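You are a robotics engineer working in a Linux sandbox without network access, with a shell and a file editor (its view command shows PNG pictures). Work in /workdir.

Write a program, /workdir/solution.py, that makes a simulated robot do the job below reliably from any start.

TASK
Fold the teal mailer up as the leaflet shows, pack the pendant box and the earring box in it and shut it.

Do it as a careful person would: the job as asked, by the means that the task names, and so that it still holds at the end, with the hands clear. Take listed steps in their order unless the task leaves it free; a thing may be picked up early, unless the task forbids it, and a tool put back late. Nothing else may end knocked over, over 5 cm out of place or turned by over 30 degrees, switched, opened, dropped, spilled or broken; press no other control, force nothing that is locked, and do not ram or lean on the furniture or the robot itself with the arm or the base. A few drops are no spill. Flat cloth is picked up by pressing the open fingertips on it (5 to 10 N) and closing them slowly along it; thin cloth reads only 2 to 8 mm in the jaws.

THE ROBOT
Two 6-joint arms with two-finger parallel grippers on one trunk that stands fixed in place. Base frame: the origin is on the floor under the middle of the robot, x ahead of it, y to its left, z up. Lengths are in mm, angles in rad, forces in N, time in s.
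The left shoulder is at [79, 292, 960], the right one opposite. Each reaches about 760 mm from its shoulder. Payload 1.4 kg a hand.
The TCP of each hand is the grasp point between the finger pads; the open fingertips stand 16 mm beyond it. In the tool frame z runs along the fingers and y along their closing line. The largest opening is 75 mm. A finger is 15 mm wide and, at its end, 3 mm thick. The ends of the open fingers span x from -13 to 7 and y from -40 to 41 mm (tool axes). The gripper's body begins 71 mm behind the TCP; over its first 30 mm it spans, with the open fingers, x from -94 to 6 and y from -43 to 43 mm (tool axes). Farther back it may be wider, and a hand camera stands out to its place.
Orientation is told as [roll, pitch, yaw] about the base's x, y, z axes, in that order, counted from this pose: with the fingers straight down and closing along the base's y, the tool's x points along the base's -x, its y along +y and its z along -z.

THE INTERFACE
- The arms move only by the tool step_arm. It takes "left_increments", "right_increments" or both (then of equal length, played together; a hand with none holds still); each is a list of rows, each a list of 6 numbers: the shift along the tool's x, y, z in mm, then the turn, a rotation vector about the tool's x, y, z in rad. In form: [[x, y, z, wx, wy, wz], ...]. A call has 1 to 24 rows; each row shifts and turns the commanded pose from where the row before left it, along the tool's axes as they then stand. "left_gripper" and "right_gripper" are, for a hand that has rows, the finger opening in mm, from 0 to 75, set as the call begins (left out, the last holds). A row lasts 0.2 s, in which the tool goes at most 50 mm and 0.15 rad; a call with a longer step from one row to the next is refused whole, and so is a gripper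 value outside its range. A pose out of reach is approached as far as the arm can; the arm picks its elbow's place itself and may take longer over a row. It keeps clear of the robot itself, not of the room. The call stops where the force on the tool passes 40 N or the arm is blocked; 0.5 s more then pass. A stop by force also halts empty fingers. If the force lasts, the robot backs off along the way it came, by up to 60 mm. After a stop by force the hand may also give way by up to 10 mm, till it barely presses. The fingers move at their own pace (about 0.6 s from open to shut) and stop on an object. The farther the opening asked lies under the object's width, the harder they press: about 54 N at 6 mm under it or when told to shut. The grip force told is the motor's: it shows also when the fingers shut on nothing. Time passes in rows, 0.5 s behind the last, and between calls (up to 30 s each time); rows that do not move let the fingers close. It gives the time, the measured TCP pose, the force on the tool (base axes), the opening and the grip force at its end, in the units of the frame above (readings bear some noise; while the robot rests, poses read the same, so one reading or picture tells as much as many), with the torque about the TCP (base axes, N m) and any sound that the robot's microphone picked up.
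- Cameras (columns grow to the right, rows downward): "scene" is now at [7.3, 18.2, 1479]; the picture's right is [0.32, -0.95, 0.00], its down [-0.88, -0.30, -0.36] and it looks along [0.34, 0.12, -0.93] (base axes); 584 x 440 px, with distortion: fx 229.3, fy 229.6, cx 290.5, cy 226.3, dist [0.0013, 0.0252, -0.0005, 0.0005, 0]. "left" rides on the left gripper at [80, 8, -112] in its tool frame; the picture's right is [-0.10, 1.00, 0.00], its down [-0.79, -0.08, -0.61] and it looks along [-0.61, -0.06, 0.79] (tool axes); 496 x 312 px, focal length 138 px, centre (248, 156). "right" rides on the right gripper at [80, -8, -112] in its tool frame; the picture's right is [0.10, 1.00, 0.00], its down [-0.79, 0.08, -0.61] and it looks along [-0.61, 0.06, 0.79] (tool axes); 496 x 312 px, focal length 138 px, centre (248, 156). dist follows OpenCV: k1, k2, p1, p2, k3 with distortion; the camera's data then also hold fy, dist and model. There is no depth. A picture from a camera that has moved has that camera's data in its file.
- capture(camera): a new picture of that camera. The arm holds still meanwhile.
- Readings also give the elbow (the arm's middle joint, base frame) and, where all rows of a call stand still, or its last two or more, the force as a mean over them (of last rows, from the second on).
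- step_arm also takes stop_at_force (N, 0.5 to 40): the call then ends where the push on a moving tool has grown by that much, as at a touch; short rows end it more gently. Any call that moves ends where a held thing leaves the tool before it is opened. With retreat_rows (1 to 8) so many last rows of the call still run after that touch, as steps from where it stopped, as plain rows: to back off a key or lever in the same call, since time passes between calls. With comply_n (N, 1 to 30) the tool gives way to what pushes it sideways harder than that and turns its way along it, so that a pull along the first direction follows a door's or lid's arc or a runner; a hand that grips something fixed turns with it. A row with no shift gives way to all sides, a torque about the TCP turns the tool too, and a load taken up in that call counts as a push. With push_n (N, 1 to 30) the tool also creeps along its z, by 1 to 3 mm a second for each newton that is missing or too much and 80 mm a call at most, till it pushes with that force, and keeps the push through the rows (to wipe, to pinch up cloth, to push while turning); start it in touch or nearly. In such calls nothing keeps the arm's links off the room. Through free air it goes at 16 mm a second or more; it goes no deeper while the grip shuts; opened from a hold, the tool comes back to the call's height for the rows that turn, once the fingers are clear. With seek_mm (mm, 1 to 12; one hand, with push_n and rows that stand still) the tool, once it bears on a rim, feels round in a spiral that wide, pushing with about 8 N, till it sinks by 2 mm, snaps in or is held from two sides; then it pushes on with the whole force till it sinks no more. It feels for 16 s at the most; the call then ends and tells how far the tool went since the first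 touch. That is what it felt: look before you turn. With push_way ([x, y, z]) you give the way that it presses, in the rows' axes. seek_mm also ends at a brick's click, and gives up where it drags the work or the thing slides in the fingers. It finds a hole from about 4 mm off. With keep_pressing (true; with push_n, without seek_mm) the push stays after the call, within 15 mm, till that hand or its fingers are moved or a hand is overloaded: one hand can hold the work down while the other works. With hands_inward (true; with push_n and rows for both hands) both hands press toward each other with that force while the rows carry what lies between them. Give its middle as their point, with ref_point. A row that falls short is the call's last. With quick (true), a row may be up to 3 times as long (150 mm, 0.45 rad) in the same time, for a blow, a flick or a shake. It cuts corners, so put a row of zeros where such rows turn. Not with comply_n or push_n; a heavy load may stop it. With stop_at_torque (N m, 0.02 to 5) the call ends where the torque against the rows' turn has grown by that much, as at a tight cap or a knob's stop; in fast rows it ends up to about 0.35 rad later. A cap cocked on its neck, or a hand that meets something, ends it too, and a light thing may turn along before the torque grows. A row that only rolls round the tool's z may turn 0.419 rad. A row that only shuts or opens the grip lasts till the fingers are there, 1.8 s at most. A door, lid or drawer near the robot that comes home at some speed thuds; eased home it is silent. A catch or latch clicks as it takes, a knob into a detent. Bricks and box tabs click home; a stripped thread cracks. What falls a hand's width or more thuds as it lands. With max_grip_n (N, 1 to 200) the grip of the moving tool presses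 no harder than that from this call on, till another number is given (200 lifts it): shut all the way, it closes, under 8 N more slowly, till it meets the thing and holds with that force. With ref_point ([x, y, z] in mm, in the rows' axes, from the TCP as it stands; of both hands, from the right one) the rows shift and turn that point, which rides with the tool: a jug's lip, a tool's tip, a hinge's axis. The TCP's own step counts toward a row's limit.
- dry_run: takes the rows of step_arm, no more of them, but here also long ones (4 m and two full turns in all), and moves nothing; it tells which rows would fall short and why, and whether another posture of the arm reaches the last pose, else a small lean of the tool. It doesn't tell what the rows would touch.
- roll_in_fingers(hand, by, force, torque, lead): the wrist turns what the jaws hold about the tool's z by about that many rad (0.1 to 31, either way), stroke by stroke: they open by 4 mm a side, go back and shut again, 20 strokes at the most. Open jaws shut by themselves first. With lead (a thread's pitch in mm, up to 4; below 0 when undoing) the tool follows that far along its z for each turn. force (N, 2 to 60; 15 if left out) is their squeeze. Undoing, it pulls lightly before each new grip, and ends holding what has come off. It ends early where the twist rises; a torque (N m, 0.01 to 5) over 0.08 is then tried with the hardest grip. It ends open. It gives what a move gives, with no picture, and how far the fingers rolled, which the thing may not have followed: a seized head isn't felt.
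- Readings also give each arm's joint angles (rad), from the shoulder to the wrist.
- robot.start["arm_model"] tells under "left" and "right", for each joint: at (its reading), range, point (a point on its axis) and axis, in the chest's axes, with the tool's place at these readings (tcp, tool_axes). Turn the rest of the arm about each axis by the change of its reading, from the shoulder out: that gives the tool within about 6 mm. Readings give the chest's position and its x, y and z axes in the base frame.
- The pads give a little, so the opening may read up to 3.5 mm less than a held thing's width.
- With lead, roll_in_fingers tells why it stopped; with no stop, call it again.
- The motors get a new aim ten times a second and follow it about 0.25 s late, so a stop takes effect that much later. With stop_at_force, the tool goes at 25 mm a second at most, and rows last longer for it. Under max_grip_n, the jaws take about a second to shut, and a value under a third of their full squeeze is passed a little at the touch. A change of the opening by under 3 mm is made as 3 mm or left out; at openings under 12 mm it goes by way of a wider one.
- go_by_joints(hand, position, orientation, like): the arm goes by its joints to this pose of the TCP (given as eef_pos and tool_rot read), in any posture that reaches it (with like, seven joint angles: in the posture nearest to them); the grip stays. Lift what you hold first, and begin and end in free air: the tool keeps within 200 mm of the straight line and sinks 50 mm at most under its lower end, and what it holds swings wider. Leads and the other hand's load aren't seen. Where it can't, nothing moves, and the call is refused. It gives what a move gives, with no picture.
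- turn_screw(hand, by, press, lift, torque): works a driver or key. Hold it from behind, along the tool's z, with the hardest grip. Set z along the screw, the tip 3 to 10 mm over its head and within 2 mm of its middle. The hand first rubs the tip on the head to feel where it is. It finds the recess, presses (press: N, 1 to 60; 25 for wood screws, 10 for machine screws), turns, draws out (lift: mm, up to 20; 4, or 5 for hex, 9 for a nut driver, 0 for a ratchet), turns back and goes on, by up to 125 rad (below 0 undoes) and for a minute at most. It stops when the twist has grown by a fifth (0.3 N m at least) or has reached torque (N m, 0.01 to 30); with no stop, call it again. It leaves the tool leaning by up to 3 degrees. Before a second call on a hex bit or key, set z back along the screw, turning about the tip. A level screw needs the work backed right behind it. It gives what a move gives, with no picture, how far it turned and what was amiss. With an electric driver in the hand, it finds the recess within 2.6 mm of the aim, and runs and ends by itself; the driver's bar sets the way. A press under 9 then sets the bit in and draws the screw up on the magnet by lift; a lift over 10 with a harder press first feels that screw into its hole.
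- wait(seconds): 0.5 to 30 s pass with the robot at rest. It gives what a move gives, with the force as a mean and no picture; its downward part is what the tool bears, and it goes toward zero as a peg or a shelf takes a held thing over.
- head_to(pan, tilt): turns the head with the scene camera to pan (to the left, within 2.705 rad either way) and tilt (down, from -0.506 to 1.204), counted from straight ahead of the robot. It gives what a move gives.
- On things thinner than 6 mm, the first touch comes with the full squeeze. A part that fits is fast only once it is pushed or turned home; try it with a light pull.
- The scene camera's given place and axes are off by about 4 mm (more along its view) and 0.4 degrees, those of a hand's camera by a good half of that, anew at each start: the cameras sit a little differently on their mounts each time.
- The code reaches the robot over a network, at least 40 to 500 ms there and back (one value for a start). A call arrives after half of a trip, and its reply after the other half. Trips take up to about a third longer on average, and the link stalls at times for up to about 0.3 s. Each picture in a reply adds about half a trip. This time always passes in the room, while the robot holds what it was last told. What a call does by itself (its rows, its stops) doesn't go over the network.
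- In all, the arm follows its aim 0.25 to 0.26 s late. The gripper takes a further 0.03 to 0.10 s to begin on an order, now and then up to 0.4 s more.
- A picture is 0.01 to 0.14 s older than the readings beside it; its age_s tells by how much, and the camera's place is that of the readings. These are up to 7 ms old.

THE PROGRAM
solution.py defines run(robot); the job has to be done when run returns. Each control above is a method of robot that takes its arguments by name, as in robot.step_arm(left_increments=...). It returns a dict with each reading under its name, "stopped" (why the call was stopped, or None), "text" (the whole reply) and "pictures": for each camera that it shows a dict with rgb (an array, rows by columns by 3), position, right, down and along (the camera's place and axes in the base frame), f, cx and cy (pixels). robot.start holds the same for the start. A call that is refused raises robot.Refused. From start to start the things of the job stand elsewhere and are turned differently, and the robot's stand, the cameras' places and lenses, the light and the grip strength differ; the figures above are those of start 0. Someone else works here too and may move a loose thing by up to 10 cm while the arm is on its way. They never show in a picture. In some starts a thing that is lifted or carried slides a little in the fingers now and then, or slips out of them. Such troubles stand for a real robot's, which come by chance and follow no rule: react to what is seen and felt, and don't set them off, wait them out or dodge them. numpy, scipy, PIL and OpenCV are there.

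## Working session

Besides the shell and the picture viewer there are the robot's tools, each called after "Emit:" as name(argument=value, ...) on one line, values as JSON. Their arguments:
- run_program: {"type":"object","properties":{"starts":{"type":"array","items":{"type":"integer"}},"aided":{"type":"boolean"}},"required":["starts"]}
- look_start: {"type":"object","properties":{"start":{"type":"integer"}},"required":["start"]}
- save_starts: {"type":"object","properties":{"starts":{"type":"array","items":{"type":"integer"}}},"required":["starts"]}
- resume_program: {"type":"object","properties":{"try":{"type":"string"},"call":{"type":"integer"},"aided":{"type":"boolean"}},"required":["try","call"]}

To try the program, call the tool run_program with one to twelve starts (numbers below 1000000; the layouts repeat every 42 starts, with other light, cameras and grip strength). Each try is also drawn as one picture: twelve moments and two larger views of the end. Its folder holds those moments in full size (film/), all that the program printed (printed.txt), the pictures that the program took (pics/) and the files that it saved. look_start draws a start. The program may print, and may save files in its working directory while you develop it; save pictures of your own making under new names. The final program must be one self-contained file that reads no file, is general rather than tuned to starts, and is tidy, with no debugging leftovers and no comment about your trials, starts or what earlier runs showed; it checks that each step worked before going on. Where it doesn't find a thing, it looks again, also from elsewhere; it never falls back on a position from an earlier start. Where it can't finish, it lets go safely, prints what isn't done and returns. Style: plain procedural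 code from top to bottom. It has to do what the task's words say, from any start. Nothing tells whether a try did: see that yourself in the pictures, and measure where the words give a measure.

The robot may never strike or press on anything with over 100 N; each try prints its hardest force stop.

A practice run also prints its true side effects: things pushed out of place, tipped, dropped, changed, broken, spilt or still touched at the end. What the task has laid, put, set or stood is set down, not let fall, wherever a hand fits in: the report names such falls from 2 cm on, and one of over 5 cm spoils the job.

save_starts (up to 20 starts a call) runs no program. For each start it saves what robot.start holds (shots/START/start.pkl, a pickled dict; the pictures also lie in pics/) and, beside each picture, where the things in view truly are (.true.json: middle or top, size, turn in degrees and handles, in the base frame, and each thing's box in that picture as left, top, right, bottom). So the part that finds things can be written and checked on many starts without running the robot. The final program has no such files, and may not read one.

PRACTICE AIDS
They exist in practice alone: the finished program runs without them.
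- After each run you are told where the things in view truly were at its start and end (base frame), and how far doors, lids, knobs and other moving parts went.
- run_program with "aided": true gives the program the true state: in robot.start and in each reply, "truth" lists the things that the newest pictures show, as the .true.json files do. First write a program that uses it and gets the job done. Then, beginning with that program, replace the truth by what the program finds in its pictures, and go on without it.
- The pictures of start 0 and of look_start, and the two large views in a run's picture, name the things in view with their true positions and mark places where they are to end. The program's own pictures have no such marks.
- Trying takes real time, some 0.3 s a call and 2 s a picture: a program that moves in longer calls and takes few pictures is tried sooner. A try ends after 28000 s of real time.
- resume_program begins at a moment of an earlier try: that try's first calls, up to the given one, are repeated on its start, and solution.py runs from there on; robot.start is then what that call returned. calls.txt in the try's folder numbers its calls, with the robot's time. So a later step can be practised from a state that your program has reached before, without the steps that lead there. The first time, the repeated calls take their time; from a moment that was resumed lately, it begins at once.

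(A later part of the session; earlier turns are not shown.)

```bash
cd /workdir && for r in runs/0[78]*; do echo -n "$(basename $r) "; grep -h 'END' $r/out.txt 2>/dev/null | tr -s ' ' | tr '\n' ' '; echo; done | awk 'NF>2' | tail -45 | paste - - - | cut -c1-200
```

```text
078_start3  106.7 END real 101 cpu 5 	078_start33  91.5 END real 101 cpu 6 	078_start34  68.0 END real 66 cpu 4 
078_start37  114.2 END real 107 cpu 7 	078_start39  175.0 END real 157 cpu 7 	078_start4  141.9 END real 141 cpu 6 
079_start0  119.7 END real 175 cpu 23 	079_start1  328.7 END real 430 cpu 49 	079_start11  458.3 END real 540 cpu 58 
079_start2 1333.7 END real 2097 cpu 315 	079_start20 2172.6 END real 2997 cpu 430 	079_start27 1559.8 END real 2287 cpu 337 
079_start29 1219.7 END real 1845 cpu 302 	079_start3 1851.7 END real 2751 cpu 353 	079_start34 1903.9 END real 2864 cpu 428 
079_start39  798.5 END real 1149 cpu 169 	079_start41 1442.2 END real 2218 cpu 352 	079_start5 1255.5 END real 1995 cpu 299 
080_start2  887.4 END real 2 cpu 1 	081_start2 1611.3 END real 1603 cpu 330 	082_start2 1079.3 END real 357 cpu 41 
083_start14 1515.7 END real 3370 cpu 620 	083_start17 1341.4 END real 2847 cpu 364 	083_start23 1512.8 END real 4325 cpu 1729 
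083_start32 1515.1 END real 3401 cpu 670 	083_start42  203.6 END real 314 cpu 34 	083_start43 1365.8 END real 2319 cpu 229 
083_start47 1481.3 END real 3213 cpu 540 	083_start53 1582.2 END real 3355 cpu 622 	083_start69 1523.1 END real 3368 cpu 670 
083_start71 1494.4 END real 3191 cpu 528 	083_start8 1398.3 END real 2689 cpu 371 	083_start81 1404.8 END real 3018 cpu 481 
084_start101 1789.7 END real 3815 cpu 503 	084_start107 1596.7 END real 3134 cpu 389 	084_start109 1840.3 END real 3925 cpu 569 
084_start111 1722.8 END real 3315 cpu 345 	084_start116 1850.8 END real 4257 cpu 725 	084_start121 1856.9 END real 4402 cpu 634 
084_start123 1624.9 END real 3771 cpu 586 	084_start85 1654.2 END real 3241 cpu 305 	084_start86 1867.8 END real 4393 cpu 713 
084_start92 1833.7 END real 4386 cpu 1022 	084_start95 1721.5 END real 3916 cpu 583 	084_start98  130.7 END real 164 cpu 21 
```

Emit:
run_program(starts=[127,163,128,134,140,151,153,156,158,126,131,166], aided=true)

```text
start 127: the program ran to its end; ended at 2085 s after 1187 calls; force stops 0; side effects: none; picture: runs/085_start127/film.png
truly, at the start (base frame, mm): teal mailer middle [372.0, 20.0, 741.0], turned -30.0 degrees; pendant box middle [717.0, -149.0, 762.0], turned 91.0 degrees; teal mailer inside top [374.0, 24.0, 743.0], turned -30.0 degrees; earring box middle [627.0, -146.0, 761.0], turned 91.0 degrees; teal mailer right front ear middle [429.0, -106.0, 741.0], turned to -0.0 degrees (shut 90.0, open 0.0); teal mailer front wall middle [330.0, -51.0, 741.0], turned to -0.0 degrees (shut 90.0, open 0.0); teal mailer left wall top middle [233.0, 100.0, 741.0], turned to -0.0 degrees (shut 90.0, open 0.0); teal mailer left outer wall middle [263.0, 83.0, 741.0], turned to -0.0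 degrees (shut 90.0, open 0.0); teal mailer left inner wall middle [203.0, 117.0, 741.0], turned to -0.0 degrees (shut 90.0, open 0.0); teal mailer left back ear middle [314.0, 147.0, 741.0], turned to 0.0 degrees (shut 90.0, open 0.0); teal mailer left front ear middle [233.0, 6.0, 741.0], turned to -0.0 degrees (shut 90.0, open 0.0); teal mailer right outer wall middle [480.0, -42.0, 741.0], turned to -0.0 degrees (shut 90.0, open 0.0); teal mailer right wall top middle [510.0, -59.0, 741.0], turned to -0.0 degrees (shut 90.0, open 0.0); teal mailer left lid wing middle [362.0, 215.0, 741.0], turned to 0.0 degrees (shut 90.0, open 0.0); teal mailer back wall middle [413.0, 93.0, 741.0], turned to -0.0 degrees (shut 90.0, open 0.0); teal mailer right inner wall middle [540.0, -76.0, 741.0], turned to -0.0 degrees (shut 90.0, open 0.0)
truly, at the end (base frame, mm): teal mailer middle [433.0, 42.0, 742.0], turned -82.0 degrees; pendant box middle [717.0, -149.0, 762.0], turned 91.0 degrees; teal mailer inside top [437.0, 43.0, 743.0], turned -82.0 degrees; earring box middle [627.0, -146.0, 761.0], turned 91.0 degrees; teal mailer left inner wall middle [418.0, 147.0, 808.0], turned to 73.9 degrees (shut 90.0, open 0.0); teal mailer left outer wall middle [417.0, 155.0, 766.0], turned to 50.2 degrees (shut 90.0, open 0.0); teal mailer left front ear middle [392.0, 128.0, 771.0], turned to 87.1 degrees (shut 90.0, open 0.0); teal mailer left lid wing middle [513.0, 160.0, 843.0], turned to -2.9 degrees (shut 90.0, open 0.0); teal mailer left back ear middle [457.0, 138.0, 776.0], turned to 85.6 degrees (shut 90.0, open 0.0); teal mailer right inner wall middle [460.0, -149.0, 749.0], turned to 13.3 degrees (shut 90.0, open 0.0); teal mailer right wall top middle [455.0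, -116.0, 742.0], turned to 1.3 degrees (shut 90.0, open 0.0); teal mailer front wall middle [382.0, 35.0, 773.0], turned to 91.1 degrees (shut 90.0, open 0.0); teal mailer right front ear middle [417.0, -55.0, 771.0], turned to 80.4 degrees (shut 90.0, open 0.0); teal mailer lid middle [527.0, 56.0, 844.0], turned to -18.3 degrees (shut 90.0, open 0.0); teal mailer tuck flap middle [570.0, 62.0, 909.0], turned to 0.0 degrees (shut 90.0, open 0.0); teal mailer right outer wall middle [450.0, -82.0, 742.0], turned to -0.0 degrees (shut 90.0, open 0.0)
truly, parts that move: teal mailer right front ear turns from 90 (shut) to 0 (open) degrees: -0 at the start, -70.7 to 146.3 on the way, 80.4 at the end; teal mailer front wall turns from 90 (shut) to 0 (open) degrees: -0 at the start, -0 to 158.9 on the way, 91.1 at the end; teal mailer left wall top turns from 90 (shut) to 0 (open) degrees: -0 at the start, -0 to 67.8 on the way, 34.9 at the end; teal mailer left outer wall turns from 90 (shut) to 0 (open) degrees: -0 at the start, -0.2 to 94.3 on the way, 50.2 at the end; teal mailer left inner wall turns from 90 (shut) to 0 (open) degrees: -0 at the start, -0 to 123.2 on the way, 73.9 at the end; teal mailer left back ear turns from 90 (shut) to 0 (open) degrees: 0 at the start, -59.6 to 155.2 on the way, 85.6 at the end; teal mailer left front ear turns from 90 (shut) to 0 (open) degrees: -0 at the start, -70.7 to 150.1 on the way, 87.1 at the end; teal mailer right outer wall turns from 90 (shut) to 0 (open) degrees: -0 at the start, -1.3 to 4.2 on the way, -0 at the end

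start 163: the program ran to its end; ended at 1730 s after 958 calls; force stops 0; side effects: none; picture: runs/085_start163/film.png
truly, at the start (base frame, mm): teal mailer middle [380.0, 134.0, 741.0], turned -12.0 degrees; pendant box middle [635.0, -24.0, 762.0], turned 120.0 degrees; teal mailer inside top [381.0, 138.0, 743.0], turned -12.0 degrees; earring box middle [555.0, -64.0, 761.0], turned 120.0 degrees; teal mailer back wall middle [398.0, 216.0, 741.0], turned to -0.0 degrees (shut 90.0, open 0.0); teal mailer lid middle [415.0, 295.0, 741.0], turned to -0.0 degrees (shut 90.0, open 0.0); teal mailer left back ear middle [287.0, 238.0, 741.0], turned to 0.0 degrees (shut 90.0, open 0.0); teal mailer left lid wing middle [312.0, 317.0, 741.0], turned to 0.0 degrees (shut 90.0, open 0.0); teal mailer tuck flap middle [432.0, 371.0, 741.0], turned to -0.0 degrees (shut 90.0, open 0.0); teal mailer left outer wall middle [258.0, 161.0, 741.0], turned to -0.0 degrees (shut 90.0, open 0.0); teal mailer right lid wing middle [518.0, 273.0, 741.0], turned to 0.0 degrees (shut 90.0, open 0.0); teal mailer right back ear middle [507.0, 190.0, 741.0], turned to 0.0 degrees (shut 90.0, open 0.0); teal mailer left wall top middle [224.0, 169.0, 741.0], turned to -0.0 degrees (shut 90.0, open 0.0); teal mailer left inner wall middle [191.0, 176.0, 741.0], turned to -0.0 degrees (shut 90.0, open 0.0); teal mailer right outer wall middle [502.0, 108.0, 741.0], turned to -0.0 degrees (shut 90.0, open 0.0); teal mailer front wall middle [362.0, 54.0, 741.0], turned to 0.0 degrees (shut 90.0, open 0.0)
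truly, at the end (base frame, mm): teal mailer left wall top middle [426.0, 139.0, 805.0], turned to 75.5 degrees (shut 90.0, open 0.0); teal mailer left outer wall middle [426.0, 143.0, 773.0], turned to 89.7 degrees (shut 90.0, open 0.0); teal mailer left inner wall middle [427.0, 136.0, 776.0], turned to 103.7 degrees (shut 90.0, open 0.0); teal mailer lid middle [443.0, 51.0, 802.0], turned to 91.4 degrees (shut 90.0, open 0.0); teal mailer front wall middle [392.0, 41.0, 773.0], turned to 89.1 degrees (shut 90.0, open 0.0); teal mailer right wall top middle [459.0, -38.0, 805.0], turned to 80.5 degrees (shut 90.0, open 0.0); teal mailer right outer wall middle [460.0, -41.0, 773.0], turned to 89.6 degrees (shut 90.0, open 0.0); teal mailer back wall middle [493.0, 60.0, 773.0], turned to 91.2 degrees (shut 90.0, open 0.0); teal mailer right lid wing middle [459.0, -30.0, 779.0], turned to 89.1 degrees (shut 90.0, open 0.0); mailer leaflet middle [629.0, 480.0, 873.0], turned -45.0 degrees
truly, parts that move: teal mailer back wall turns from 90 (shut) to 0 (open) degrees: -0 at the start, -0.1 to 156.5 on the way, 91.2 at the end; teal mailer lid turns from 90 (shut) to 0 (open) degrees: -0 at the start, -12.7 to 91.5 on the way, 91.4 at the end; teal mailer left back ear turns from 90 (shut) to 0 (open) degrees: 0 at the start, -57.8 to 153 on the way, 89.5 at the end; teal mailer left lid wing turns from 90 (shut) to 0 (open) degrees: 0 at the start, -28 to 153.8 on the way, 89.1 at the end; teal mailer tuck flap turns from 90 (shut) to 0 (open) degrees: -0 at the start, -0.1 to 129.2 on the way, 88.2 at the end; teal mailer left outer wall turns from 90 (shut) to 0 (open) degrees: -0 at the start, -0.2 to 90.6 on the way, 89.7 at the end; teal mailer right lid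 wing turns from 90 (shut) to 0 (open) degrees: 0 at the start, 0 to 154.2 on the way, 89.1 at the end; teal mailer right back ear turns from 90 (shut) to 0 (open) degrees: 0 at the start, -57.8 to 151.6 on the way, 89.5 at the end

start 128: the program ran to its end; ended at 2095 s after 1118 calls; force stops 5, the hardest at 48 N; side effects: none; picture: runs/085_start128/film.png
truly, at the start (base frame, mm): teal mailer middle [351.0, 150.0, 741.0], turned -73.0 degrees; pendant box middle [373.0, -235.0, 762.0], turned -94.0 degrees; teal mailer inside top [355.0, 151.0, 743.0], turned -73.0 degrees; earring box middle [462.0, -246.0, 761.0], turned -94.0 degrees; teal mailer front wall middle [272.0, 126.0, 741.0], turned to 0.0 degrees (shut 90.0, open 0.0); teal mailer right front ear middle [305.0, 18.0, 741.0], turned to -0.0 degrees (shut 90.0, open 0.0); teal mailer right outer wall middle [387.0, 30.0, 741.0], turned to -0.0 degrees (shut 90.0, open 0.0); teal mailer right wall top middle [397.0, -4.0, 741.0], turned to -0.0 degrees (shut 90.0, open 0.0); teal mailer back wall middle [431.0, 173.0, 741.0], turned to -0.0 degrees (shut 90.0, open 0.0); teal mailer right back ear middle [462.0, 65.0, 741.0], turned to 0.0 degrees (shut 90.0, open 0.0); teal mailer left front ear middle [241.0, 234.0, 741.0], turned to -0.0 degrees (shut 90.0, open 0.0); teal mailer right inner wall middle [407.0, -36.0, 741.0], turned to -0.0 degrees (shut 90.0, open 0.0); teal mailer left outer wall middle [315.0, 269.0, 741.0], turned to -0.0 degrees (shut 90.0, open 0.0); order board middle [417.0, -240.0, 746.0], turned -97.0 degrees; teal mailer left back ear middle [397.0, 281.0, 741.0], turned to 0.0 degrees (shut 90.0, open 0.0); teal mailer left wall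 top middle [305.0, 303.0, 741.0], turned to -0.0 degrees (shut 90.0, open 0.0)
truly, at the end (base frame, mm): teal mailer left wall top middle [422.0, 176.0, 805.0], turned to 85.2 degrees (shut 90.0, open 0.0); teal mailer left outer wall middle [421.0, 179.0, 773.0], turned to 89.6 degrees (shut 90.0, open 0.0); order board middle [417.0, -240.0, 746.0], turned -97.0 degrees; teal mailer lid middle [447.0, 89.0, 802.0], turned to 91.5 degrees (shut 90.0, open 0.0); teal mailer front wall middle [397.0, 75.0, 773.0], turned to 89.4 degrees (shut 90.0, open 0.0)
truly, parts that move: teal mailer front wall turns from 90 (shut) to 0 (open) degrees: 0 at the start, 0 to 159.5 on the way, 89.4 at the end; teal mailer right front ear turns from 90 (shut) to 0 (open) degrees: -0 at the start, -73 to 144.6 on the way, 89.4 at the end; teal mailer right outer wall turns from 90 (shut) to 0 (open) degrees: -0 at the start, -0.6 to 90.4 on the way, 89.6 at the end; teal mailer right wall top turns from 90 (shut) to 0 (open) degrees: -0 at the start, -0.8 to 98.8 on the way, 81.6 at the end; teal mailer back wall turns from 90 (shut) to 0 (open) degrees: -0 at the start, -0.1 to 154.8 on the way, 91 at the end; teal mailer right back ear turns from 90 (shut) to 0 (open) degrees: 0 at the start, -51.8 to 156.9 on the way, 89.4 at the end; teal mailer left front ear turns from 90 (shut) to 0 (open) degrees: -0 at the start, -73 to 151.6 on the way, 89.4 at the end; teal mailer right inner wall turns from 90 (shut) to 0 (open) degrees: -0 at the start, -0.2 to 109.8 on the way, 97.7 at the end

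start 134: the program ran to its end; ended at 1825 s after 920 calls; force stops 0; side effects: none; picture: runs/085_start134/film.png
truly, at the start (base frame, mm): teal mailer middle [271.0, 140.0, 741.0], turned -34.0 degrees; pendant box middle [631.0, -20.0, 762.0], turned 83.0 degrees; teal mailer inside top [273.0, 143.0, 743.0], turned -34.0 degrees; earring box middle [543.0, -5.0, 761.0], turned 83.0 degrees; teal mailer back wall middle [318.0, 208.0, 741.0], turned to -0.0 degrees (shut 90.0, open 0.0); teal mailer lid middle [364.0, 275.0, 741.0], turned to -0.0 degrees (shut 90.0, open 0.0); teal mailer left back ear middle [224.0, 271.0, 741.0], turned to 0.0 degrees (shut 90.0, open 0.0); teal mailer left lid wing middle [277.0, 335.0, 741.0], turned to 0.0 degrees (shut 90.0, open 0.0); teal mailer right back ear middle [410.0, 143.0, 741.0], turned to 0.0 degrees (shut 90.0, open 0.0); teal mailer right lid wing middle [450.0, 216.0, 741.0], turned to 0.0 degrees (shut 90.0, open 0.0); teal mailer tuck flap middle [408.0, 340.0, 741.0], turned to -0.0 degrees (shut 90.0, open 0.0); teal mailer left outer wall middle [168.0, 210.0, 741.0], turned to -0.0 degrees (shut 90.0, open 0.0); teal mailer right outer wall middle [374.0, 69.0, 741.0], turned to -0.0 degrees (shut 90.0, open 0.0); teal mailer front wall middle [224.0, 72.0, 741.0], turned to 0.0 degrees (shut 90.0, open 0.0); teal mailer right wall top middle [403.0, 49.0, 741.0], turned to -0.0 degrees (shut 90.0, open 0.0); teal mailer right front ear middle [318.0, 9.0, 741.0], turned to -0.0 degrees (shut 90.0, open 0.0)
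truly, at the end (base frame, mm): teal mailer left wall top middle [391.0, 149.0, 805.0], turned to 78.4 degrees (shut 90.0, open 0.0); teal mailer left outer wall middle [391.0, 152.0, 773.0], turned to 89.7 degrees (shut 90.0, open 0.0); teal mailer left inner wall middle [392.0, 145.0, 775.0], turned to 100.8 degrees (shut 90.0, open 0.0); mailer leaflet middle [519.0, 498.0, 873.0], turned -45.0 degrees; teal mailer lid middle [409.0, 60.0, 802.0], turned to 91.5 degrees (shut 90.0, open 0.0); teal mailer front wall middle [358.0, 50.0, 773.0], turned to 89.2 degrees (shut 90.0, open 0.0); teal mailer right wall top middle [427.0, -28.0, 805.0], turned to 80.6 degrees (shut 90.0, open 0.0); teal mailer back wall middle [459.0, 70.0, 773.0], turned to 91.2 degrees (shut 90.0, open 0.0); teal mailer right outer wall middle [427.0, -31.0, 773.0], turned to 89.6 degrees (shut 90.0, open 0.0); teal mailer right lid wing middle [427.0, -20.0, 779.0], turned to 89.1 degrees (shut 90.0, open 0.0)
truly, parts that move: teal mailer back wall turns from 90 (shut) to 0 (open) degrees: -0 at the start, -0.1 to 147.6 on the way, 91.2 at the end; teal mailer lid turns from 90 (shut) to 0 (open) degrees: -0 at the start, -9 to 91.5 on the way, 91.5 at the end; teal mailer left back ear turns from 90 (shut) to 0 (open) degrees: 0 at the start, -27 to 159.1 on the way, 89.5 at the end; teal mailer left lid wing turns from 90 (shut) to 0 (open) degrees: 0 at the start, -27.9 to 160.3 on the way, 90 at the end; teal mailer right back ear turns from 90 (shut) to 0 (open) degrees: 0 at the start, -27 to 155.8 on the way, 89.5 at the end; teal mailer right lid wing turns from 90 (shut) to 0 (open) degrees: 0 at the start, -1.5 to 157 on the way, 89.1 at the end; teal mailer tuck flap turns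 from 90 (shut) to 0 (open) degrees: -0 at the start, -1 to 134.1 on the way, 88.1 at the end; teal mailer left outer wall turns from 90 (shut) to 0 (open) degrees: -0 at the start, -0.2 to 90.4 on the way, 89.7 at the end

start 140: the program ran to its end; ended at 1728 s after 1036 calls; force stops 2, the hardest at 55 N; side effects: none; picture: runs/085_start140/film.png
truly, at the start (base frame, mm): teal mailer middle [362.0, -5.0, 741.0], turned -28.0 degrees; pendant box middle [555.0, -218.0, 762.0], turned -52.0 degrees; teal mailer inside top [364.0, -1.0, 743.0], turned -28.0 degrees; earring box middle [629.0, -167.0, 761.0], turned -52.0 degrees; teal mailer left outer wall middle [251.0, 53.0, 741.0], turned to -0.0 degrees (shut 90.0, open 0.0); teal mailer left wall top middle [221.0, 69.0, 741.0], turned to -0.0 degrees (shut 90.0, open 0.0); teal mailer left back ear middle [300.0, 120.0, 741.0], turned to 0.0 degrees (shut 90.0, open 0.0); teal mailer left inner wall middle [190.0, 85.0, 741.0], turned to -0.0 degrees (shut 90.0, open 0.0); teal mailer left front ear middle [225.0, -25.0, 741.0], turned to -0.0 degrees (shut 90.0, open 0.0); teal mailer back wall middle [401.0, 69.0, 741.0], turned to -0.0 degrees (shut 90.0, open 0.0); teal mailer left lid wing middle [345.0, 190.0, 741.0], turned to 0.0 degrees (shut 90.0, open 0.0); teal mailer front wall middle [324.0, -78.0, 741.0], turned to 0.0 degrees (shut 90.0, open 0.0); teal mailer lid middle [438.0, 141.0, 741.0], turned to -0.0 degrees (shut 90.0, open 0.0); teal mailer right back ear middle [500.0, 16.0, 741.0], turned to 0.0 degrees (shut 90.0, open 0.0); teal mailer tuck flap middle [474.0, 210.0, 741.0], turned to -0.0 degrees (shut 90.0, open 0.0); teal mailer right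 outer wall middle [473.0, -62.0, 741.0], turned to -0.0 degrees (shut 90.0, open 0.0)
truly, at the end (base frame, mm): teal mailer left wall top middle [443.0, 118.0, 805.0], turned to 81.0 degrees (shut 90.0, open 0.0); teal mailer left outer wall middle [442.0, 122.0, 773.0], turned to 89.6 degrees (shut 90.0, open 0.0); teal mailer left inner wall middle [443.0, 115.0, 775.0], turned to 98.2 degrees (shut 90.0, open 0.0); teal mailer right wall top middle [455.0, -62.0, 805.0], turned to 80.2 degrees (shut 90.0, open 0.0); teal mailer right outer wall middle [455.0, -65.0, 773.0], turned to 89.6 degrees (shut 90.0, open 0.0); teal mailer lid middle [449.0, 28.0, 802.0], turned to 91.5 degrees (shut 90.0, open 0.0); teal mailer front wall middle [397.0, 25.0, 773.0], turned to 89.3 degrees (shut 90.0, open 0.0); teal mailer right lid wing middle [456.0, -53.0, 779.0], turned to 91.6 degrees (shut 90.0, open 0.0); mailer leaflet middle [667.0, 373.0, 873.0], turned -31.0 degrees; order board middle [592.0, -192.0, 746.0], turned -55.0 degrees; teal mailer back wall middle [499.0, 32.0, 773.0], turned to 91.1 degrees (shut 90.0, open 0.0)
truly, parts that move: teal mailer left outer wall turns from 90 (shut) to 0 (open) degrees: -0 at the start, -0.3 to 91.1 on the way, 89.6 at the end; teal mailer left wall top turns from 90 (shut) to 0 (open) degrees: -0 at the start, -2.4 to 96.8 on the way, 81 at the end; teal mailer left back ear turns from 90 (shut) to 0 (open) degrees: 0 at the start, -65.8 to 156.4 on the way, 89.4 at the end; teal mailer left inner wall turns from 90 (shut) to 0 (open) degrees: -0 at the start, -0 to 110.5 on the way, 98.2 at the end; teal mailer left front ear turns from 90 (shut) to 0 (open) degrees: -0 at the start, -48.8 to 146.9 on the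 way, 89.5 at the end; teal mailer back wall turns from 90 (shut) to 0 (open) degrees: -0 at the start, -0.1 to 159.1 on the way, 91.1 at the end; teal mailer left lid wing turns from 90 (shut) to 0 (open) degrees: 0 at the start, -28 to 164.2 on the way, 90.8 at the end; teal mailer front wall turns from 90 (shut) to 0 (open) degrees: 0 at the start, 0 to 152.4 on the way, 89.3 at the end

start 151: the program ran to its end; ended at 2081 s after 995 calls; force stops 1, the hardest at 40 N; side effects: none; picture: runs/085_start151/film.png
truly, at the start (base frame, mm): teal mailer middle [305.0, 92.0, 741.0], turned -75.0 degrees; pendant box middle [485.0, -141.0, 762.0], turned -91.0 degrees; teal mailer inside top [309.0, 93.0, 743.0], turned -75.0 degrees; earring box middle [575.0, -147.0, 761.0], turned -91.0 degrees; teal mailer back wall middle [385.0, 114.0, 741.0], turned to -0.0 degrees (shut 90.0, open 0.0); teal mailer left outer wall middle [271.0, 212.0, 741.0], turned to -0.0 degrees (shut 90.0, open 0.0); teal mailer front wall middle [225.0, 70.0, 741.0], turned to 0.0 degrees (shut 90.0, open 0.0); teal mailer left back ear middle [353.0, 222.0, 741.0], turned to 0.0 degrees (shut 90.0, open 0.0); teal mailer left front ear middle [196.0, 178.0, 741.0], turned to -0.0 degrees (shut 90.0, open 0.0); teal mailer left wall top middle [262.0, 246.0, 741.0], turned to -0.0 degrees (shut 90.0, open 0.0); teal mailer right outer wall middle [338.0, -29.0, 741.0], turned to -0.0 degrees (shut 90.0, open 0.0); teal mailer lid middle [463.0, 136.0, 741.0], turned to -0.0 degrees (shut 90.0, open 0.0); teal mailer right back ear middle [413.0, 5.0, 741.0], turned to 0.0 degrees (shut 90.0, open 0.0); teal mailer left inner wall middle [253.0,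 278.0, 741.0], turned to -0.0 degrees (shut 90.0, open 0.0); teal mailer right front ear middle [256.0, -39.0, 741.0], turned to -0.0 degrees (shut 90.0, open 0.0); teal mailer left lid wing middle [435.0, 237.0, 741.0], turned to 0.0 degrees (shut 90.0, open 0.0)
truly, at the end (base frame, mm): teal mailer middle [442.0, 29.0, 741.0], turned -82.0 degrees; pendant box middle [447.0, -10.0, 753.0], turned -173.0 degrees; teal mailer inside top [446.0, 30.0, 743.0], turned -82.0 degrees; earring box middle [437.0, 65.0, 752.0], turned -73.0 degrees; teal mailer left wall top middle [430.0, 119.0, 805.0], turned to 79.4 degrees (shut 90.0, open 0.0); teal mailer left lid wing middle [485.0, 119.0, 859.0], turned to 87.8 degrees (shut 90.0, open 0.0); teal mailer left outer wall middle [429.0, 122.0, 773.0], turned to 89.6 degrees (shut 90.0, open 0.0); teal mailer left inner wall middle [430.0, 115.0, 775.0], turned to 99.9 degrees (shut 90.0, open 0.0); mailer leaflet middle [597.0, 370.0, 873.0], turned -49.0 degrees; teal mailer right wall top middle [455.0, -60.0, 805.0], turned to 82.0 degrees (shut 90.0, open 0.0); teal mailer tuck flap middle [525.0, 41.0, 918.0], turned to 56.6 degrees (shut 90.0, open 0.0); teal mailer right outer wall middle [455.0, -63.0, 773.0], turned to 89.6 degrees (shut 90.0, open 0.0); teal mailer right lid wing middle [531.0, -64.0, 849.0], turned to -1.3 degrees (shut 90.0, open 0.0); teal mailer right inner wall middle [454.0, -56.0, 775.0], turned to 97.3 degrees (shut 90.0, open 0.0); teal mailer front wall middle [391.0, 22.0, 773.0], turned to 88.9 degrees (shut 90.0, open 0.0); order board middle [534.0, -147.0, 746.0], turned -94.0 degrees
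truly, parts that move: teal mailer back wall turns from 90 (shut) to 0 (open) degrees: -0 at the start, -0 to 159.8 on the way, 89.1 at the end; teal mailer left outer wall turns from 90 (shut) to 0 (open) degrees: -0 at the start, -0.3 to 90.4 on the way, 89.6 at the end; teal mailer front wall turns from 90 (shut) to 0 (open) degrees: 0 at the start, 0 to 157.5 on the way, 88.9 at the end; teal mailer left back ear turns from 90 (shut) to 0 (open) degrees: 0 at the start, -68.4 to 148.9 on the way, 89.5 at the end; teal mailer left front ear turns from 90 (shut) to 0 (open) degrees: -0 at the start, -66 to 152.8 on the way, 89.4 at the end; teal mailer left wall top turns from 90 (shut) to 0 (open) degrees: -0 at the start, -0.1 to 91.5 on the way, 79.4 at the end; teal mailer right outer wall turns from 90 (shut) to 0 (open) degrees: -0 at the start, -0.2 to 90.4 on the way, 89.6 at the end; teal mailer lid turns from 90 (shut) to 0 (open) degrees: -0 at the start, -51.6 to 8.1 on the way, -26.1 at the end

start 153: the program ran to its end; ended at 1793 s after 1010 calls; force stops 0; side effects: none; picture: runs/085_start153/film.png
truly, at the start (base frame, mm): teal mailer middle [492.0, 124.0, 741.0], turned -7.0 degrees; pendant box middle [725.0, -145.0, 762.0], turned 7.0 degrees; teal mailer inside top [492.0, 128.0, 743.0], turned -7.0 degrees; earring box middle [719.0, -55.0, 761.0], turned 7.0 degrees; teal mailer left lid wing middle [407.0, 300.0, 741.0], turned to 0.0 degrees (shut 90.0, open 0.0); teal mailer left back ear middle [389.0, 218.0, 741.0], turned to 0.0 degrees (shut 90.0, open 0.0); teal mailer tuck flap middle [520.0, 364.0, 741.0], turned to -0.0 degrees (shut 90.0, open 0.0); teal mailer lid middle [511.0, 287.0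, 741.0], turned to -0.0 degrees (shut 90.0, open 0.0); teal mailer left inner wall middle [299.0, 147.0, 741.0], turned to -0.0 degrees (shut 90.0, open 0.0); teal mailer left wall top middle [333.0, 143.0, 741.0], turned to -0.0 degrees (shut 90.0, open 0.0); teal mailer left outer wall middle [367.0, 139.0, 741.0], turned to -0.0 degrees (shut 90.0, open 0.0); teal mailer back wall middle [501.0, 207.0, 741.0], turned to -0.0 degrees (shut 90.0, open 0.0)
truly, at the end (base frame, mm): teal mailer middle [462.0, 67.0, 741.0], turned -84.0 degrees; pendant box middle [469.0, 21.0, 753.0], turned 5.0 degrees; teal mailer inside top [466.0, 67.0, 743.0], turned -84.0 degrees; earring box middle [479.0, 101.0, 752.0], turned -6.0 degrees; teal mailer left lid wing middle [450.0, 148.0, 816.0], turned to 90.8 degrees (shut 90.0, open 0.0); teal mailer left wall top middle [452.0, 156.0, 805.0], turned to 76.4 degrees (shut 90.0, open 0.0); teal mailer tuck flap middle [425.0, 63.0, 891.0], turned to -36.0 degrees (shut 90.0, open 0.0); teal mailer left outer wall middle [452.0, 160.0, 773.0], turned to 89.7 degrees (shut 90.0, open 0.0); teal mailer lid middle [472.0, 68.0, 835.0], turned to 51.9 degrees (shut 90.0, open 0.0); teal mailer front wall middle [410.0, 61.0, 773.0], turned to 89.5 degrees (shut 90.0, open 0.0); teal mailer right lid wing middle [467.0, -16.0, 816.0], turned to 88.2 degrees (shut 90.0, open 0.0); teal mailer right wall top middle [471.0, -23.0, 805.0], turned to 83.1 degrees (shut 90.0, open 0.0); teal mailer back wall middle [512.0, 72.0, 773.0], turned to 91.1 degrees (shut 90.0, open 0.0); teal mailer right outer wall middle [472.0, -26.0, 773.0], turned to 89.6 degrees (shut 90.0, open 0.0); teal mailer right inner wall middle [471.0, -19.0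, 775.0], turned to 96.2 degrees (shut 90.0, open 0.0)
truly, parts that move: teal mailer left lid wing turns from 90 (shut) to 0 (open) degrees: 0 at the start, -28 to 164.2 on the way, 90.8 at the end; teal mailer left back ear turns from 90 (shut) to 0 (open) degrees: 0 at the start, -75.3 to 152 on the way, 89.4 at the end; teal mailer tuck flap turns from 90 (shut) to 0 (open) degrees: -0 at the start, -81.7 to 100.9 on the way, -36 at the end; teal mailer lid turns from 90 (shut) to 0 (open) degrees: -0 at the start, -20.9 to 88.1 on the way, 51.9 at the end; teal mailer left inner wall turns from 90 (shut) to 0 (open) degrees: -0 at the start, -0.7 to 110.7 on the way, 102.8 at the end; teal mailer left wall top turns from 90 (shut) to 0 (open) degrees: -0 at the start, -0 to 80 on the way, 76.4 at the end; teal mailer left outer wall turns from 90 (shut) to 0 (open) degrees: -0 at the start, -0.2 to 92.9 on the way, 89.7 at the end; teal mailer back wall turns from 90 (shut) to 0 (open) degrees: -0 at the start, -0 to 161.8 on the way, 91.1 at the end

start 156: the program ran to its end; ended at 1036 s after 494 calls; force stops 1, the hardest at 42 N; side effects: none; picture: runs/085_start156/film.png
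truly, at the start (base frame, mm): teal mailer middle [279.0, 146.0, 741.0], turned -19.0 degrees; pendant box middle [486.0, -63.0, 762.0], turned -89.0 degrees; teal mailer inside top [280.0, 149.0, 743.0], turned -19.0 degrees; earring box middle [576.0, -66.0, 761.0], turned -89.0 degrees; teal mailer back wall middle [306.0, 224.0, 741.0], turned to -0.0 degrees (shut 90.0, open 0.0); teal mailer lid middle [333.0, 301.0, 741.0], turned to -0.0 degrees (shut 90.0, open 0.0); teal mailer right back ear middle [412.0, 186.0, 741.0], turned to 0.0 degrees (shut 90.0, open 0.0); teal mailer right lid wing middle [432.0, 267.0, 741.0], turned to 0.0 degrees (shut 90.0, open 0.0); teal mailer right outer wall middle [397.0, 105.0, 741.0], turned to -0.0 degrees (shut 90.0, open 0.0); teal mailer left back ear middle [199.0, 259.0, 741.0], turned to 0.0 degrees (shut 90.0, open 0.0); teal mailer left lid wing middle [233.0, 335.0, 741.0], turned to 0.0 degrees (shut 90.0, open 0.0); teal mailer right wall top middle [430.0, 93.0, 741.0], turned to -0.0 degrees (shut 90.0, open 0.0); teal mailer tuck flap middle [358.0, 375.0, 741.0], turned to -0.0 degrees (shut 90.0, open 0.0); teal mailer front wall middle [252.0, 67.0, 741.0], turned to 0.0 degrees (shut 90.0, open 0.0); teal mailer left outer wall middle [161.0, 186.0, 741.0], turned to -0.0 degrees (shut 90.0, open 0.0); teal mailer right front ear middle [359.0, 32.0, 741.0], turned to -0.0 degrees (shut 90.0, open 0.0)
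truly, at the end (base frame, mm): teal mailer middle [305.0, 134.0, 741.0], turned -42.0 degrees; pendant box middle [505.0, -73.0, 762.0], turned -84.0 degrees; teal mailer inside top [308.0, 137.0, 743.0], turned -42.0 degrees; earring box middle [582.0, -73.0, 761.0], turned -84.0 degrees; teal mailer left lid wing middle [254.0, 233.0, 854.0], turned to 14.5 degrees (shut 90.0, open 0.0); teal mailer tuck flap middle [332.0, 164.0, 932.0], turned to 0.4 degrees (shut 90.0, open 0.0); teal mailer lid middle [335.0, 167.0, 854.0], turned to 0.2 degrees (shut 90.0, open 0.0); teal mailer left back ear middle [264.0, 252.0, 772.0], turned to -29.1 degrees (shut 90.0, open 0.0); teal mailer back wall middle [338.0, 171.0, 773.0], turned to 93.2 degrees (shut 90.0, open 0.0); teal mailer left outer wall middle [212.0, 217.0, 742.0], turned to 0.1 degrees (shut 90.0, open 0.0); teal mailer left wall top middle [186.0, 241.0, 742.0], turned to -0.5 degrees (shut 90.0, open 0.0); teal mailer left inner wall middle [161.0, 263.0, 748.0], turned to 13.0 degrees (shut 90.0, open 0.0); teal mailer right lid wing middle [413.0, 97.0, 854.0], turned to 0.3 degrees (shut 90.0, open 0.0); teal mailer left front ear middle [178.0, 154.0, 769.0], turned to -37.5 degrees (shut 90.0, open 0.0); teal mailer front wall middle [267.0, 91.0, 772.0], turned to 79.8 degrees (shut 90.0, open 0.0); teal mailer right back ear middle [427.0, 106.0, 772.0], turned to -29.1 degrees (shut 90.0, open 0.0)
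truly, parts that move: teal mailer back wall turns from 90 (shut) to 0 (open) degrees: -0 at the start, -0.1 to 157.3 on the way, 93.2 at the end; teal mailer lid turns from 90 (shut) to 0 (open) degrees: -0 at the start, -14.4 to 8.3 on the way, 0.2 at the end; teal mailer right back ear turns from 90 (shut) to 0 (open) degrees: 0 at the start, -60 to 1.4 on the way, -29.1 at the end; teal mailer right lid wing turns from 90 (shut) to 0 (open) degrees: 0 at the start, 0 to 0.5 on the way, 0.3 at the end; teal mailer right outer wall turns from 90 (shut) to 0 (open) degrees: -0 at the start, -0.2 to 4.2 on the way, 0.1 at the end; teal mailer left back ear turns from 90 (shut) to 0 (open) degrees: 0 at the start, -60 to 0.4 on the way, -29.1 at the end; teal mailer left lid wing turns from 90 (shut) to 0 (open) degrees: 0 at the start, -0.1 to 46.4 on the way, 14.5 at the end; teal mailer right wall top turns from 90 (shut) to 0 (open) degrees: -0 at the start, -0.9 to 12.6 on the way, 0.7 at the end

start 158: the program ran to its end; ended at 1014 s after 449 calls; force stops 0; side effects: none; picture: runs/085_start158/film.png
truly, at the start (base frame, mm): teal mailer middle [280.0, 71.0, 741.0], turned -44.0 degrees; pendant box middle [604.0, -146.0, 762.0], turned 58.0 degrees; teal mailer inside top [282.0, 74.0, 743.0], turned -44.0 degrees; earring box middle [530.0, -95.0, 761.0], turned 58.0 degrees; teal mailer front wall middle [222.0, 12.0, 741.0], turned to 0.0 degrees (shut 90.0, open 0.0); teal mailer back wall middle [338.0, 131.0, 741.0], turned to -0.0 degrees (shut 90.0, open 0.0); teal mailer left outer wall middle [190.0, 158.0, 741.0], turned to -0.0 degrees (shut 90.0, open 0.0); teal mailer left front ear middle [142.0, 91.0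, 741.0], turned to -0.0 degrees (shut 90.0, open 0.0); teal mailer left back ear middle [255.0, 208.0, 741.0], turned to 0.0 degrees (shut 90.0, open 0.0); teal mailer left wall top middle [165.0, 182.0, 741.0], turned to -0.0 degrees (shut 90.0, open 0.0); teal mailer right outer wall middle [370.0, -16.0, 741.0], turned to -0.0 degrees (shut 90.0, open 0.0); teal mailer right front ear middle [304.0, -66.0, 741.0], turned to -0.0 degrees (shut 90.0, open 0.0); teal mailer right back ear middle [417.0, 52.0, 741.0], turned to 0.0 degrees (shut 90.0, open 0.0); teal mailer left inner wall middle [140.0, 206.0, 741.0], turned to -0.0 degrees (shut 90.0, open 0.0); teal mailer right wall top middle [395.0, -40.0, 741.0], turned to -0.0 degrees (shut 90.0, open 0.0); teal mailer lid middle [394.0, 189.0, 741.0], turned to -0.0 degrees (shut 90.0, open 0.0)
truly, at the end (base frame, mm): teal mailer middle [385.0, 59.0, 741.0], turned -86.0 degrees; pendant box middle [605.0, -146.0, 762.0], turned 58.0 degrees; teal mailer inside top [389.0, 59.0, 743.0], turned -86.0 degrees; earring box middle [535.0, -95.0, 761.0], turned 58.0 degrees; teal mailer left inner wall middle [372.0, 251.0, 750.0], turned to 15.7 degrees (shut 90.0, open 0.0); teal mailer left lid wing middle [458.0, 169.0, 851.0], turned to -4.8 degrees (shut 90.0, open 0.0); teal mailer left front ear middle [307.0, 162.0, 769.0], turned to -39.1 degrees (shut 90.0, open 0.0); teal mailer left wall top middle [374.0, 218.0, 742.0], turned to 0.3 degrees (shut 90.0, open 0.0); teal mailer left back ear middle [427.0, 172.0, 773.0], turned to 23.9 degrees (shut 90.0, open 0.0); teal mailer left outer wall middle [377.0, 184.0, 742.0], turned to 0.0 degrees (shut 90.0, open 0.0); teal mailer right inner wall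 middle [397.0, -133.0, 750.0], turned to 14.8 degrees (shut 90.0, open 0.0); mailer leaflet middle [568.0, 412.0, 873.0], turned -39.0 degrees; teal mailer tuck flap middle [482.0, 65.0, 927.0], turned to 0.3 degrees (shut 90.0, open 0.0); teal mailer lid middle [463.0, 64.0, 851.0], turned to -0.2 degrees (shut 90.0, open 0.0); teal mailer right wall top middle [395.0, -101.0, 742.0], turned to 0.9 degrees (shut 90.0, open 0.0); teal mailer front wall middle [328.0, 55.0, 772.0], turned to 80.2 degrees (shut 90.0, open 0.0)
truly, parts that move: teal mailer front wall turns from 90 (shut) to 0 (open) degrees: 0 at the start, 0 to 160.1 on the way, 80.2 at the end; teal mailer back wall turns from 90 (shut) to 0 (open) degrees: -0 at the start, -0.1 to 150.1 on the way, 76.2 at the end; teal mailer left outer wall turns from 90 (shut) to 0 (open) degrees: -0 at the start, -0.2 to 0.1 on the way, 0 at the end; teal mailer left front ear turns from 90 (shut) to 0 (open) degrees: -0 at the start, -74.6 to 0.3 on the way, -39.1 at the end; teal mailer left back ear turns from 90 (shut) to 0 (open) degrees: 0 at the start, -34.4 to 32.7 on the way, 23.9 at the end; teal mailer left wall top turns from 90 (shut) to 0 (open) degrees: -0 at the start, -0 to 10.7 on the way, 0.3 at the end; teal mailer right outer wall turns from 90 (shut) to 0 (open) degrees: -0 at the start, -0.2 to 1.6 on the way, 0.1 at the end; teal mailer right front ear turns from 90 (shut) to 0 (open) degrees: -0 at the start, -74.6 to 0.1 on the way, -39.6 at the end

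start 126: the program ran to its end; ended at 1708 s after 867 calls; force stops 0; side effects: none; picture: runs/085_start126/film.png
truly, at the start (base frame, mm): teal mailer middle [285.0, 130.0, 741.0], turned -8.0 degrees; pendant box middle [630.0, -201.0, 762.0], turned 67.0 degrees; teal mailer inside top [286.0, 134.0, 743.0], turned -8.0 degrees; earring box middle [549.0, -161.0, 761.0], turned 67.0 degrees; teal mailer back wall middle [296.0, 213.0, 741.0], turned to -0.0 degrees (shut 90.0, open 0.0); teal mailer front wall middle [274.0, 48.0, 741.0], turned to 0.0 degrees (shut 90.0, open 0.0); teal mailer right outer wall middle [409.0, 114.0, 741.0], turned to -0.0 degrees (shut 90.0, open 0.0); teal mailer right back ear middle [408.0, 196.0, 741.0], turned to 0.0 degrees (shut 90.0, open 0.0); teal mailer right front ear middle [386.0, 34.0, 741.0], turned to -0.0 degrees (shut 90.0, open 0.0); teal mailer right wall top middle [444.0, 109.0, 741.0], turned to -0.0 degrees (shut 90.0, open 0.0); teal mailer left outer wall middle [161.0, 147.0, 741.0], turned to -0.0 degrees (shut 90.0, open 0.0); teal mailer left back ear middle [184.0, 226.0, 741.0], turned to 0.0 degrees (shut 90.0, open 0.0); teal mailer left front ear middle [163.0, 64.0, 741.0], turned to -0.0 degrees (shut 90.0, open 0.0); teal mailer lid middle [307.0, 293.0, 741.0], turned to -0.0 degrees (shut 90.0, open 0.0); teal mailer right inner wall middle [477.0, 105.0, 741.0], turned to -0.0 degrees (shut 90.0, open 0.0); teal mailer right lid wing middle [411.0, 279.0, 741.0], turned to 0.0 degrees (shut 90.0, open 0.0)
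truly, at the end (base frame, mm): teal mailer left wall top middle [423.0, 184.0, 805.0], turned to 78.6 degrees (shut 90.0, open 0.0); teal mailer left outer wall middle [422.0, 188.0, 773.0], turned to 89.7 degrees (shut 90.0, open 0.0); teal mailer left inner wall middle [423.0, 181.0, 775.0], turned to 100.6 degrees (shut 90.0, open 0.0); teal mailer lid middle [433.0, 95.0, 803.0], turned to 90.4 degrees (shut 90.0, open 0.0); teal mailer tuck flap middle [384.0, 89.0, 774.0], turned to 89.3 degrees (shut 90.0, open 0.0); teal mailer front wall middle [381.0, 89.0, 773.0], turned to 89.3 degrees (shut 90.0, open 0.0); teal mailer back wall middle [483.0, 100.0, 773.0], turned to 91.1 degrees (shut 90.0, open 0.0); mailer leaflet middle [645.0, 339.0, 873.0], turned -49.0 degrees; teal mailer right wall top middle [443.0, 5.0, 805.0], turned to 82.7 degrees (shut 90.0, open 0.0); teal mailer right lid wing middle [443.0, 14.0, 780.0], turned to 91.6 degrees (shut 90.0, open 0.0); order board middle [589.0, -181.0, 746.0], turned 64.0 degrees; teal mailer right outer wall middle [443.0, 2.0, 773.0], turned to 89.6 degrees (shut 90.0, open 0.0)
truly, parts that move: teal mailer back wall turns from 90 (shut) to 0 (open) degrees: -0 at the start, -0.1 to 149.5 on the way, 91.1 at the end; teal mailer front wall turns from 90 (shut) to 0 (open) degrees: 0 at the start, -0.1 to 160.8 on the way, 89.3 at the end; teal mailer right outer wall turns from 90 (shut) to 0 (open) degrees: -0 at the start, -0.3 to 90.4 on the way, 89.6 at the end; teal mailer right back ear turns from 90 (shut) to 0 (open) degrees: 0 at the start, -31.8 to 147.9 on the way, 89.4 at the end; teal mailer right front ear turns from 90 (shut) to 0 (open) degrees: -0 at the start, -77.2 to 157.6 on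 the way, 89.4 at the end; teal mailer right wall top turns from 90 (shut) to 0 (open) degrees: -0 at the start, -4.1 to 99 on the way, 82.7 at the end; teal mailer left outer wall turns from 90 (shut) to 0 (open) degrees: -0 at the start, -0.2 to 92 on the way, 89.7 at the end; teal mailer left back ear turns from 90 (shut) to 0 (open) degrees: 0 at the start, -31.8 to 155.2 on the way, 89.4 at the end

start 131: the program ran to its end; ended at 2056 s after 1124 calls; force stops 1, the hardest at 40 N; side effects: none; picture: runs/085_start131/film.png
truly, at the start (base frame, mm): teal mailer middle [401.0, 195.0, 741.0], turned -84.0 degrees; pendant box middle [521.0, -166.0, 762.0], turned 151.0 degrees; teal mailer inside top [405.0, 196.0, 743.0], turned -84.0 degrees; earring box middle [473.0, -242.0, 761.0], turned 151.0 degrees; teal mailer left outer wall middle [388.0, 320.0, 741.0], turned to -0.0 degrees (shut 90.0, open 0.0); teal mailer left front ear middle [308.0, 299.0, 741.0], turned to -0.0 degrees (shut 90.0, open 0.0); teal mailer front wall middle [319.0, 187.0, 741.0], turned to 0.0 degrees (shut 90.0, open 0.0); teal mailer left wall top middle [385.0, 354.0, 741.0], turned to -0.0 degrees (shut 90.0, open 0.0); teal mailer left back ear middle [471.0, 315.0, 741.0], turned to 0.0 degrees (shut 90.0, open 0.0); teal mailer back wall middle [484.0, 204.0, 741.0], turned to -0.0 degrees (shut 90.0, open 0.0); teal mailer left inner wall middle [381.0, 388.0, 741.0], turned to -0.0 degrees (shut 90.0, open 0.0); teal mailer right inner wall middle [421.0, 2.0, 741.0], turned to -0.0 degrees (shut 90.0, open 0.0); teal mailer left lid wing middle [554.0, 316.0, 741.0], turned to 0.0 degrees (shut 90.0, open 0.0); teal mailer right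 outer wall middle [414.0, 71.0, 741.0], turned to -0.0 degrees (shut 90.0, open 0.0); teal mailer right wall top middle [417.0, 36.0, 741.0], turned to -0.0 degrees (shut 90.0, open 0.0); teal mailer lid middle [565.0, 212.0, 741.0], turned to -0.0 degrees (shut 90.0, open 0.0)
truly, at the end (base frame, mm): teal mailer left wall top middle [442.0, 156.0, 804.0], turned to 94.8 degrees (shut 90.0, open 0.0); teal mailer left outer wall middle [442.0, 160.0, 773.0], turned to 89.6 degrees (shut 90.0, open 0.0); order board middle [515.0, -222.0, 746.0], turned 139.0 degrees; teal mailer front wall middle [387.0, 68.0, 773.0], turned to 89.4 degrees (shut 90.0, open 0.0); teal mailer lid middle [439.0, 66.0, 803.0], turned to 91.2 degrees (shut 90.0, open 0.0); teal mailer right outer wall middle [435.0, -27.0, 773.0], turned to 89.6 degrees (shut 90.0, open 0.0)
truly, parts that move: teal mailer left outer wall turns from 90 (shut) to 0 (open) degrees: -0 at the start, -0.2 to 91.6 on the way, 89.6 at the end; teal mailer left front ear turns from 90 (shut) to 0 (open) degrees: -0 at the start, -75.8 to 150 on the way, 89.4 at the end; teal mailer front wall turns from 90 (shut) to 0 (open) degrees: 0 at the start, 0 to 160.4 on the way, 89.4 at the end; teal mailer left wall top turns from 90 (shut) to 0 (open) degrees: -0 at the start, -0 to 95.1 on the way, 94.8 at the end; teal mailer left back ear turns from 90 (shut) to 0 (open) degrees: 0 at the start, -68.4 to 151 on the way, 87.8 at the end; teal mailer back wall turns from 90 (shut) to 0 (open) degrees: -0 at the start, -0.1 to 159.7 on the way, 91 at the end; teal mailer left inner wall turns from 90 (shut) to 0 (open) degrees: -0 at the start, -0 to 110.6 on the way, 84.5 at the end; teal mailer right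 inner wall turns from 90 (shut) to 0 (open) degrees: -0 at the start, -0 to 106.7 on the way, 97.8 at the end

start 166: the program ran to its end; ended at 1470 s after 891 calls; force stops 0; side effects: none; picture: runs/085_start166/film.png
truly, at the start (base frame, mm): teal mailer middle [300.0, 110.0, 741.0], turned -34.0 degrees; pendant box middle [538.0, -154.0, 762.0], turned -49.0 degrees; teal mailer inside top [302.0, 114.0, 743.0], turned -34.0 degrees; earring box middle [609.0, -99.0, 761.0], turned -49.0 degrees; teal mailer front wall middle [254.0, 41.0, 741.0], turned to 0.0 degrees (shut 90.0, open 0.0); teal mailer left front ear middle [161.0, 105.0, 741.0], turned to -0.0 degrees (shut 90.0, open 0.0); teal mailer left outer wall middle [196.0, 180.0, 741.0], turned to -0.0 degrees (shut 90.0, open 0.0); teal mailer back wall middle [346.0, 179.0, 741.0], turned to -0.0 degrees (shut 90.0, open 0.0); teal mailer left wall top middle [167.0, 199.0, 741.0], turned to -0.0 degrees (shut 90.0, open 0.0); teal mailer right front ear middle [349.0, -20.0, 741.0], turned to -0.0 degrees (shut 90.0, open 0.0); teal mailer left back ear middle [252.0, 241.0, 741.0], turned to 0.0 degrees (shut 90.0, open 0.0); teal mailer right outer wall middle [404.0, 41.0, 741.0], turned to -0.0 degrees (shut 90.0, open 0.0); teal mailer left inner wall middle [139.0, 218.0, 741.0], turned to -0.0 degrees (shut 90.0, open 0.0); teal mailer right back ear middle [439.0, 116.0, 741.0], turned to 0.0 degrees (shut 90.0, open 0.0); teal mailer right wall top middle [433.0, 22.0, 741.0], turned to -0.0 degrees (shut 90.0, open 0.0); teal mailer lid middle [391.0, 247.0, 741.0], turned to -0.0 degrees (shut 90.0, open 0.0)
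truly, at the end (base frame, mm): teal mailer left wall top middle [434.0, 133.0, 805.0], turned to 81.2 degrees (shut 90.0, open 0.0); teal mailer left outer wall middle [434.0, 137.0, 773.0], turned to 89.6 degrees (shut 90.0, open 0.0); mailer leaflet middle [551.0, 441.0, 873.0], turned -42.0 degrees; teal mailer left inner wall middle [435.0, 130.0, 775.0], turned to 98.1 degrees (shut 90.0, open 0.0); teal mailer right wall top middle [457.0, -46.0, 805.0], turned to 81.7 degrees (shut 90.0, open 0.0); teal mailer lid middle [446.0, 44.0, 802.0], turned to 91.5 degrees (shut 90.0, open 0.0); teal mailer front wall middle [394.0, 37.0, 773.0], turned to 89.2 degrees (shut 90.0, open 0.0); teal mailer right outer wall middle [457.0, -49.0, 773.0], turned to 89.6 degrees (shut 90.0, open 0.0); teal mailer right lid wing middle [457.0, -38.0, 779.0], turned to 89.1 degrees (shut 90.0, open 0.0); teal mailer back wall middle [496.0, 50.0, 773.0], turned to 91.2 degrees (shut 90.0, open 0.0); order board middle [573.0, -127.0, 746.0], turned -52.0 degrees
truly, parts that move: teal mailer front wall turns from 90 (shut) to 0 (open) degrees: 0 at the start, 0 to 145.5 on the way, 89.2 at the end; teal mailer left front ear turns from 90 (shut) to 0 (open) degrees: -0 at the start, -25.1 to 161.2 on the way, 89.5 at the end; teal mailer left outer wall turns from 90 (shut) to 0 (open) degrees: -0 at the start, -0.7 to 90.4 on the way, 89.6 at the end; teal mailer back wall turns from 90 (shut) to 0 (open) degrees: -0 at the start, -0.1 to 154.5 on the way, 91.2 at the end; teal mailer left wall top turns from 90 (shut) to 0 (open) degrees: -0 at the start, -0 to 99.1 on the way, 81.2 at the end; teal mailer right front ear turns from 90 (shut) to 0 (open) degrees: -0 at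 the start, -25.1 to 149.1 on the way, 89.5 at the end; teal mailer left back ear turns from 90 (shut) to 0 (open) degrees: 0 at the start, -50.4 to 152.3 on the way, 89.4 at the end; teal mailer right outer wall turns from 90 (shut) to 0 (open) degrees: -0 at the start, -0.2 to 90.4 on the way, 89.6 at the end
```

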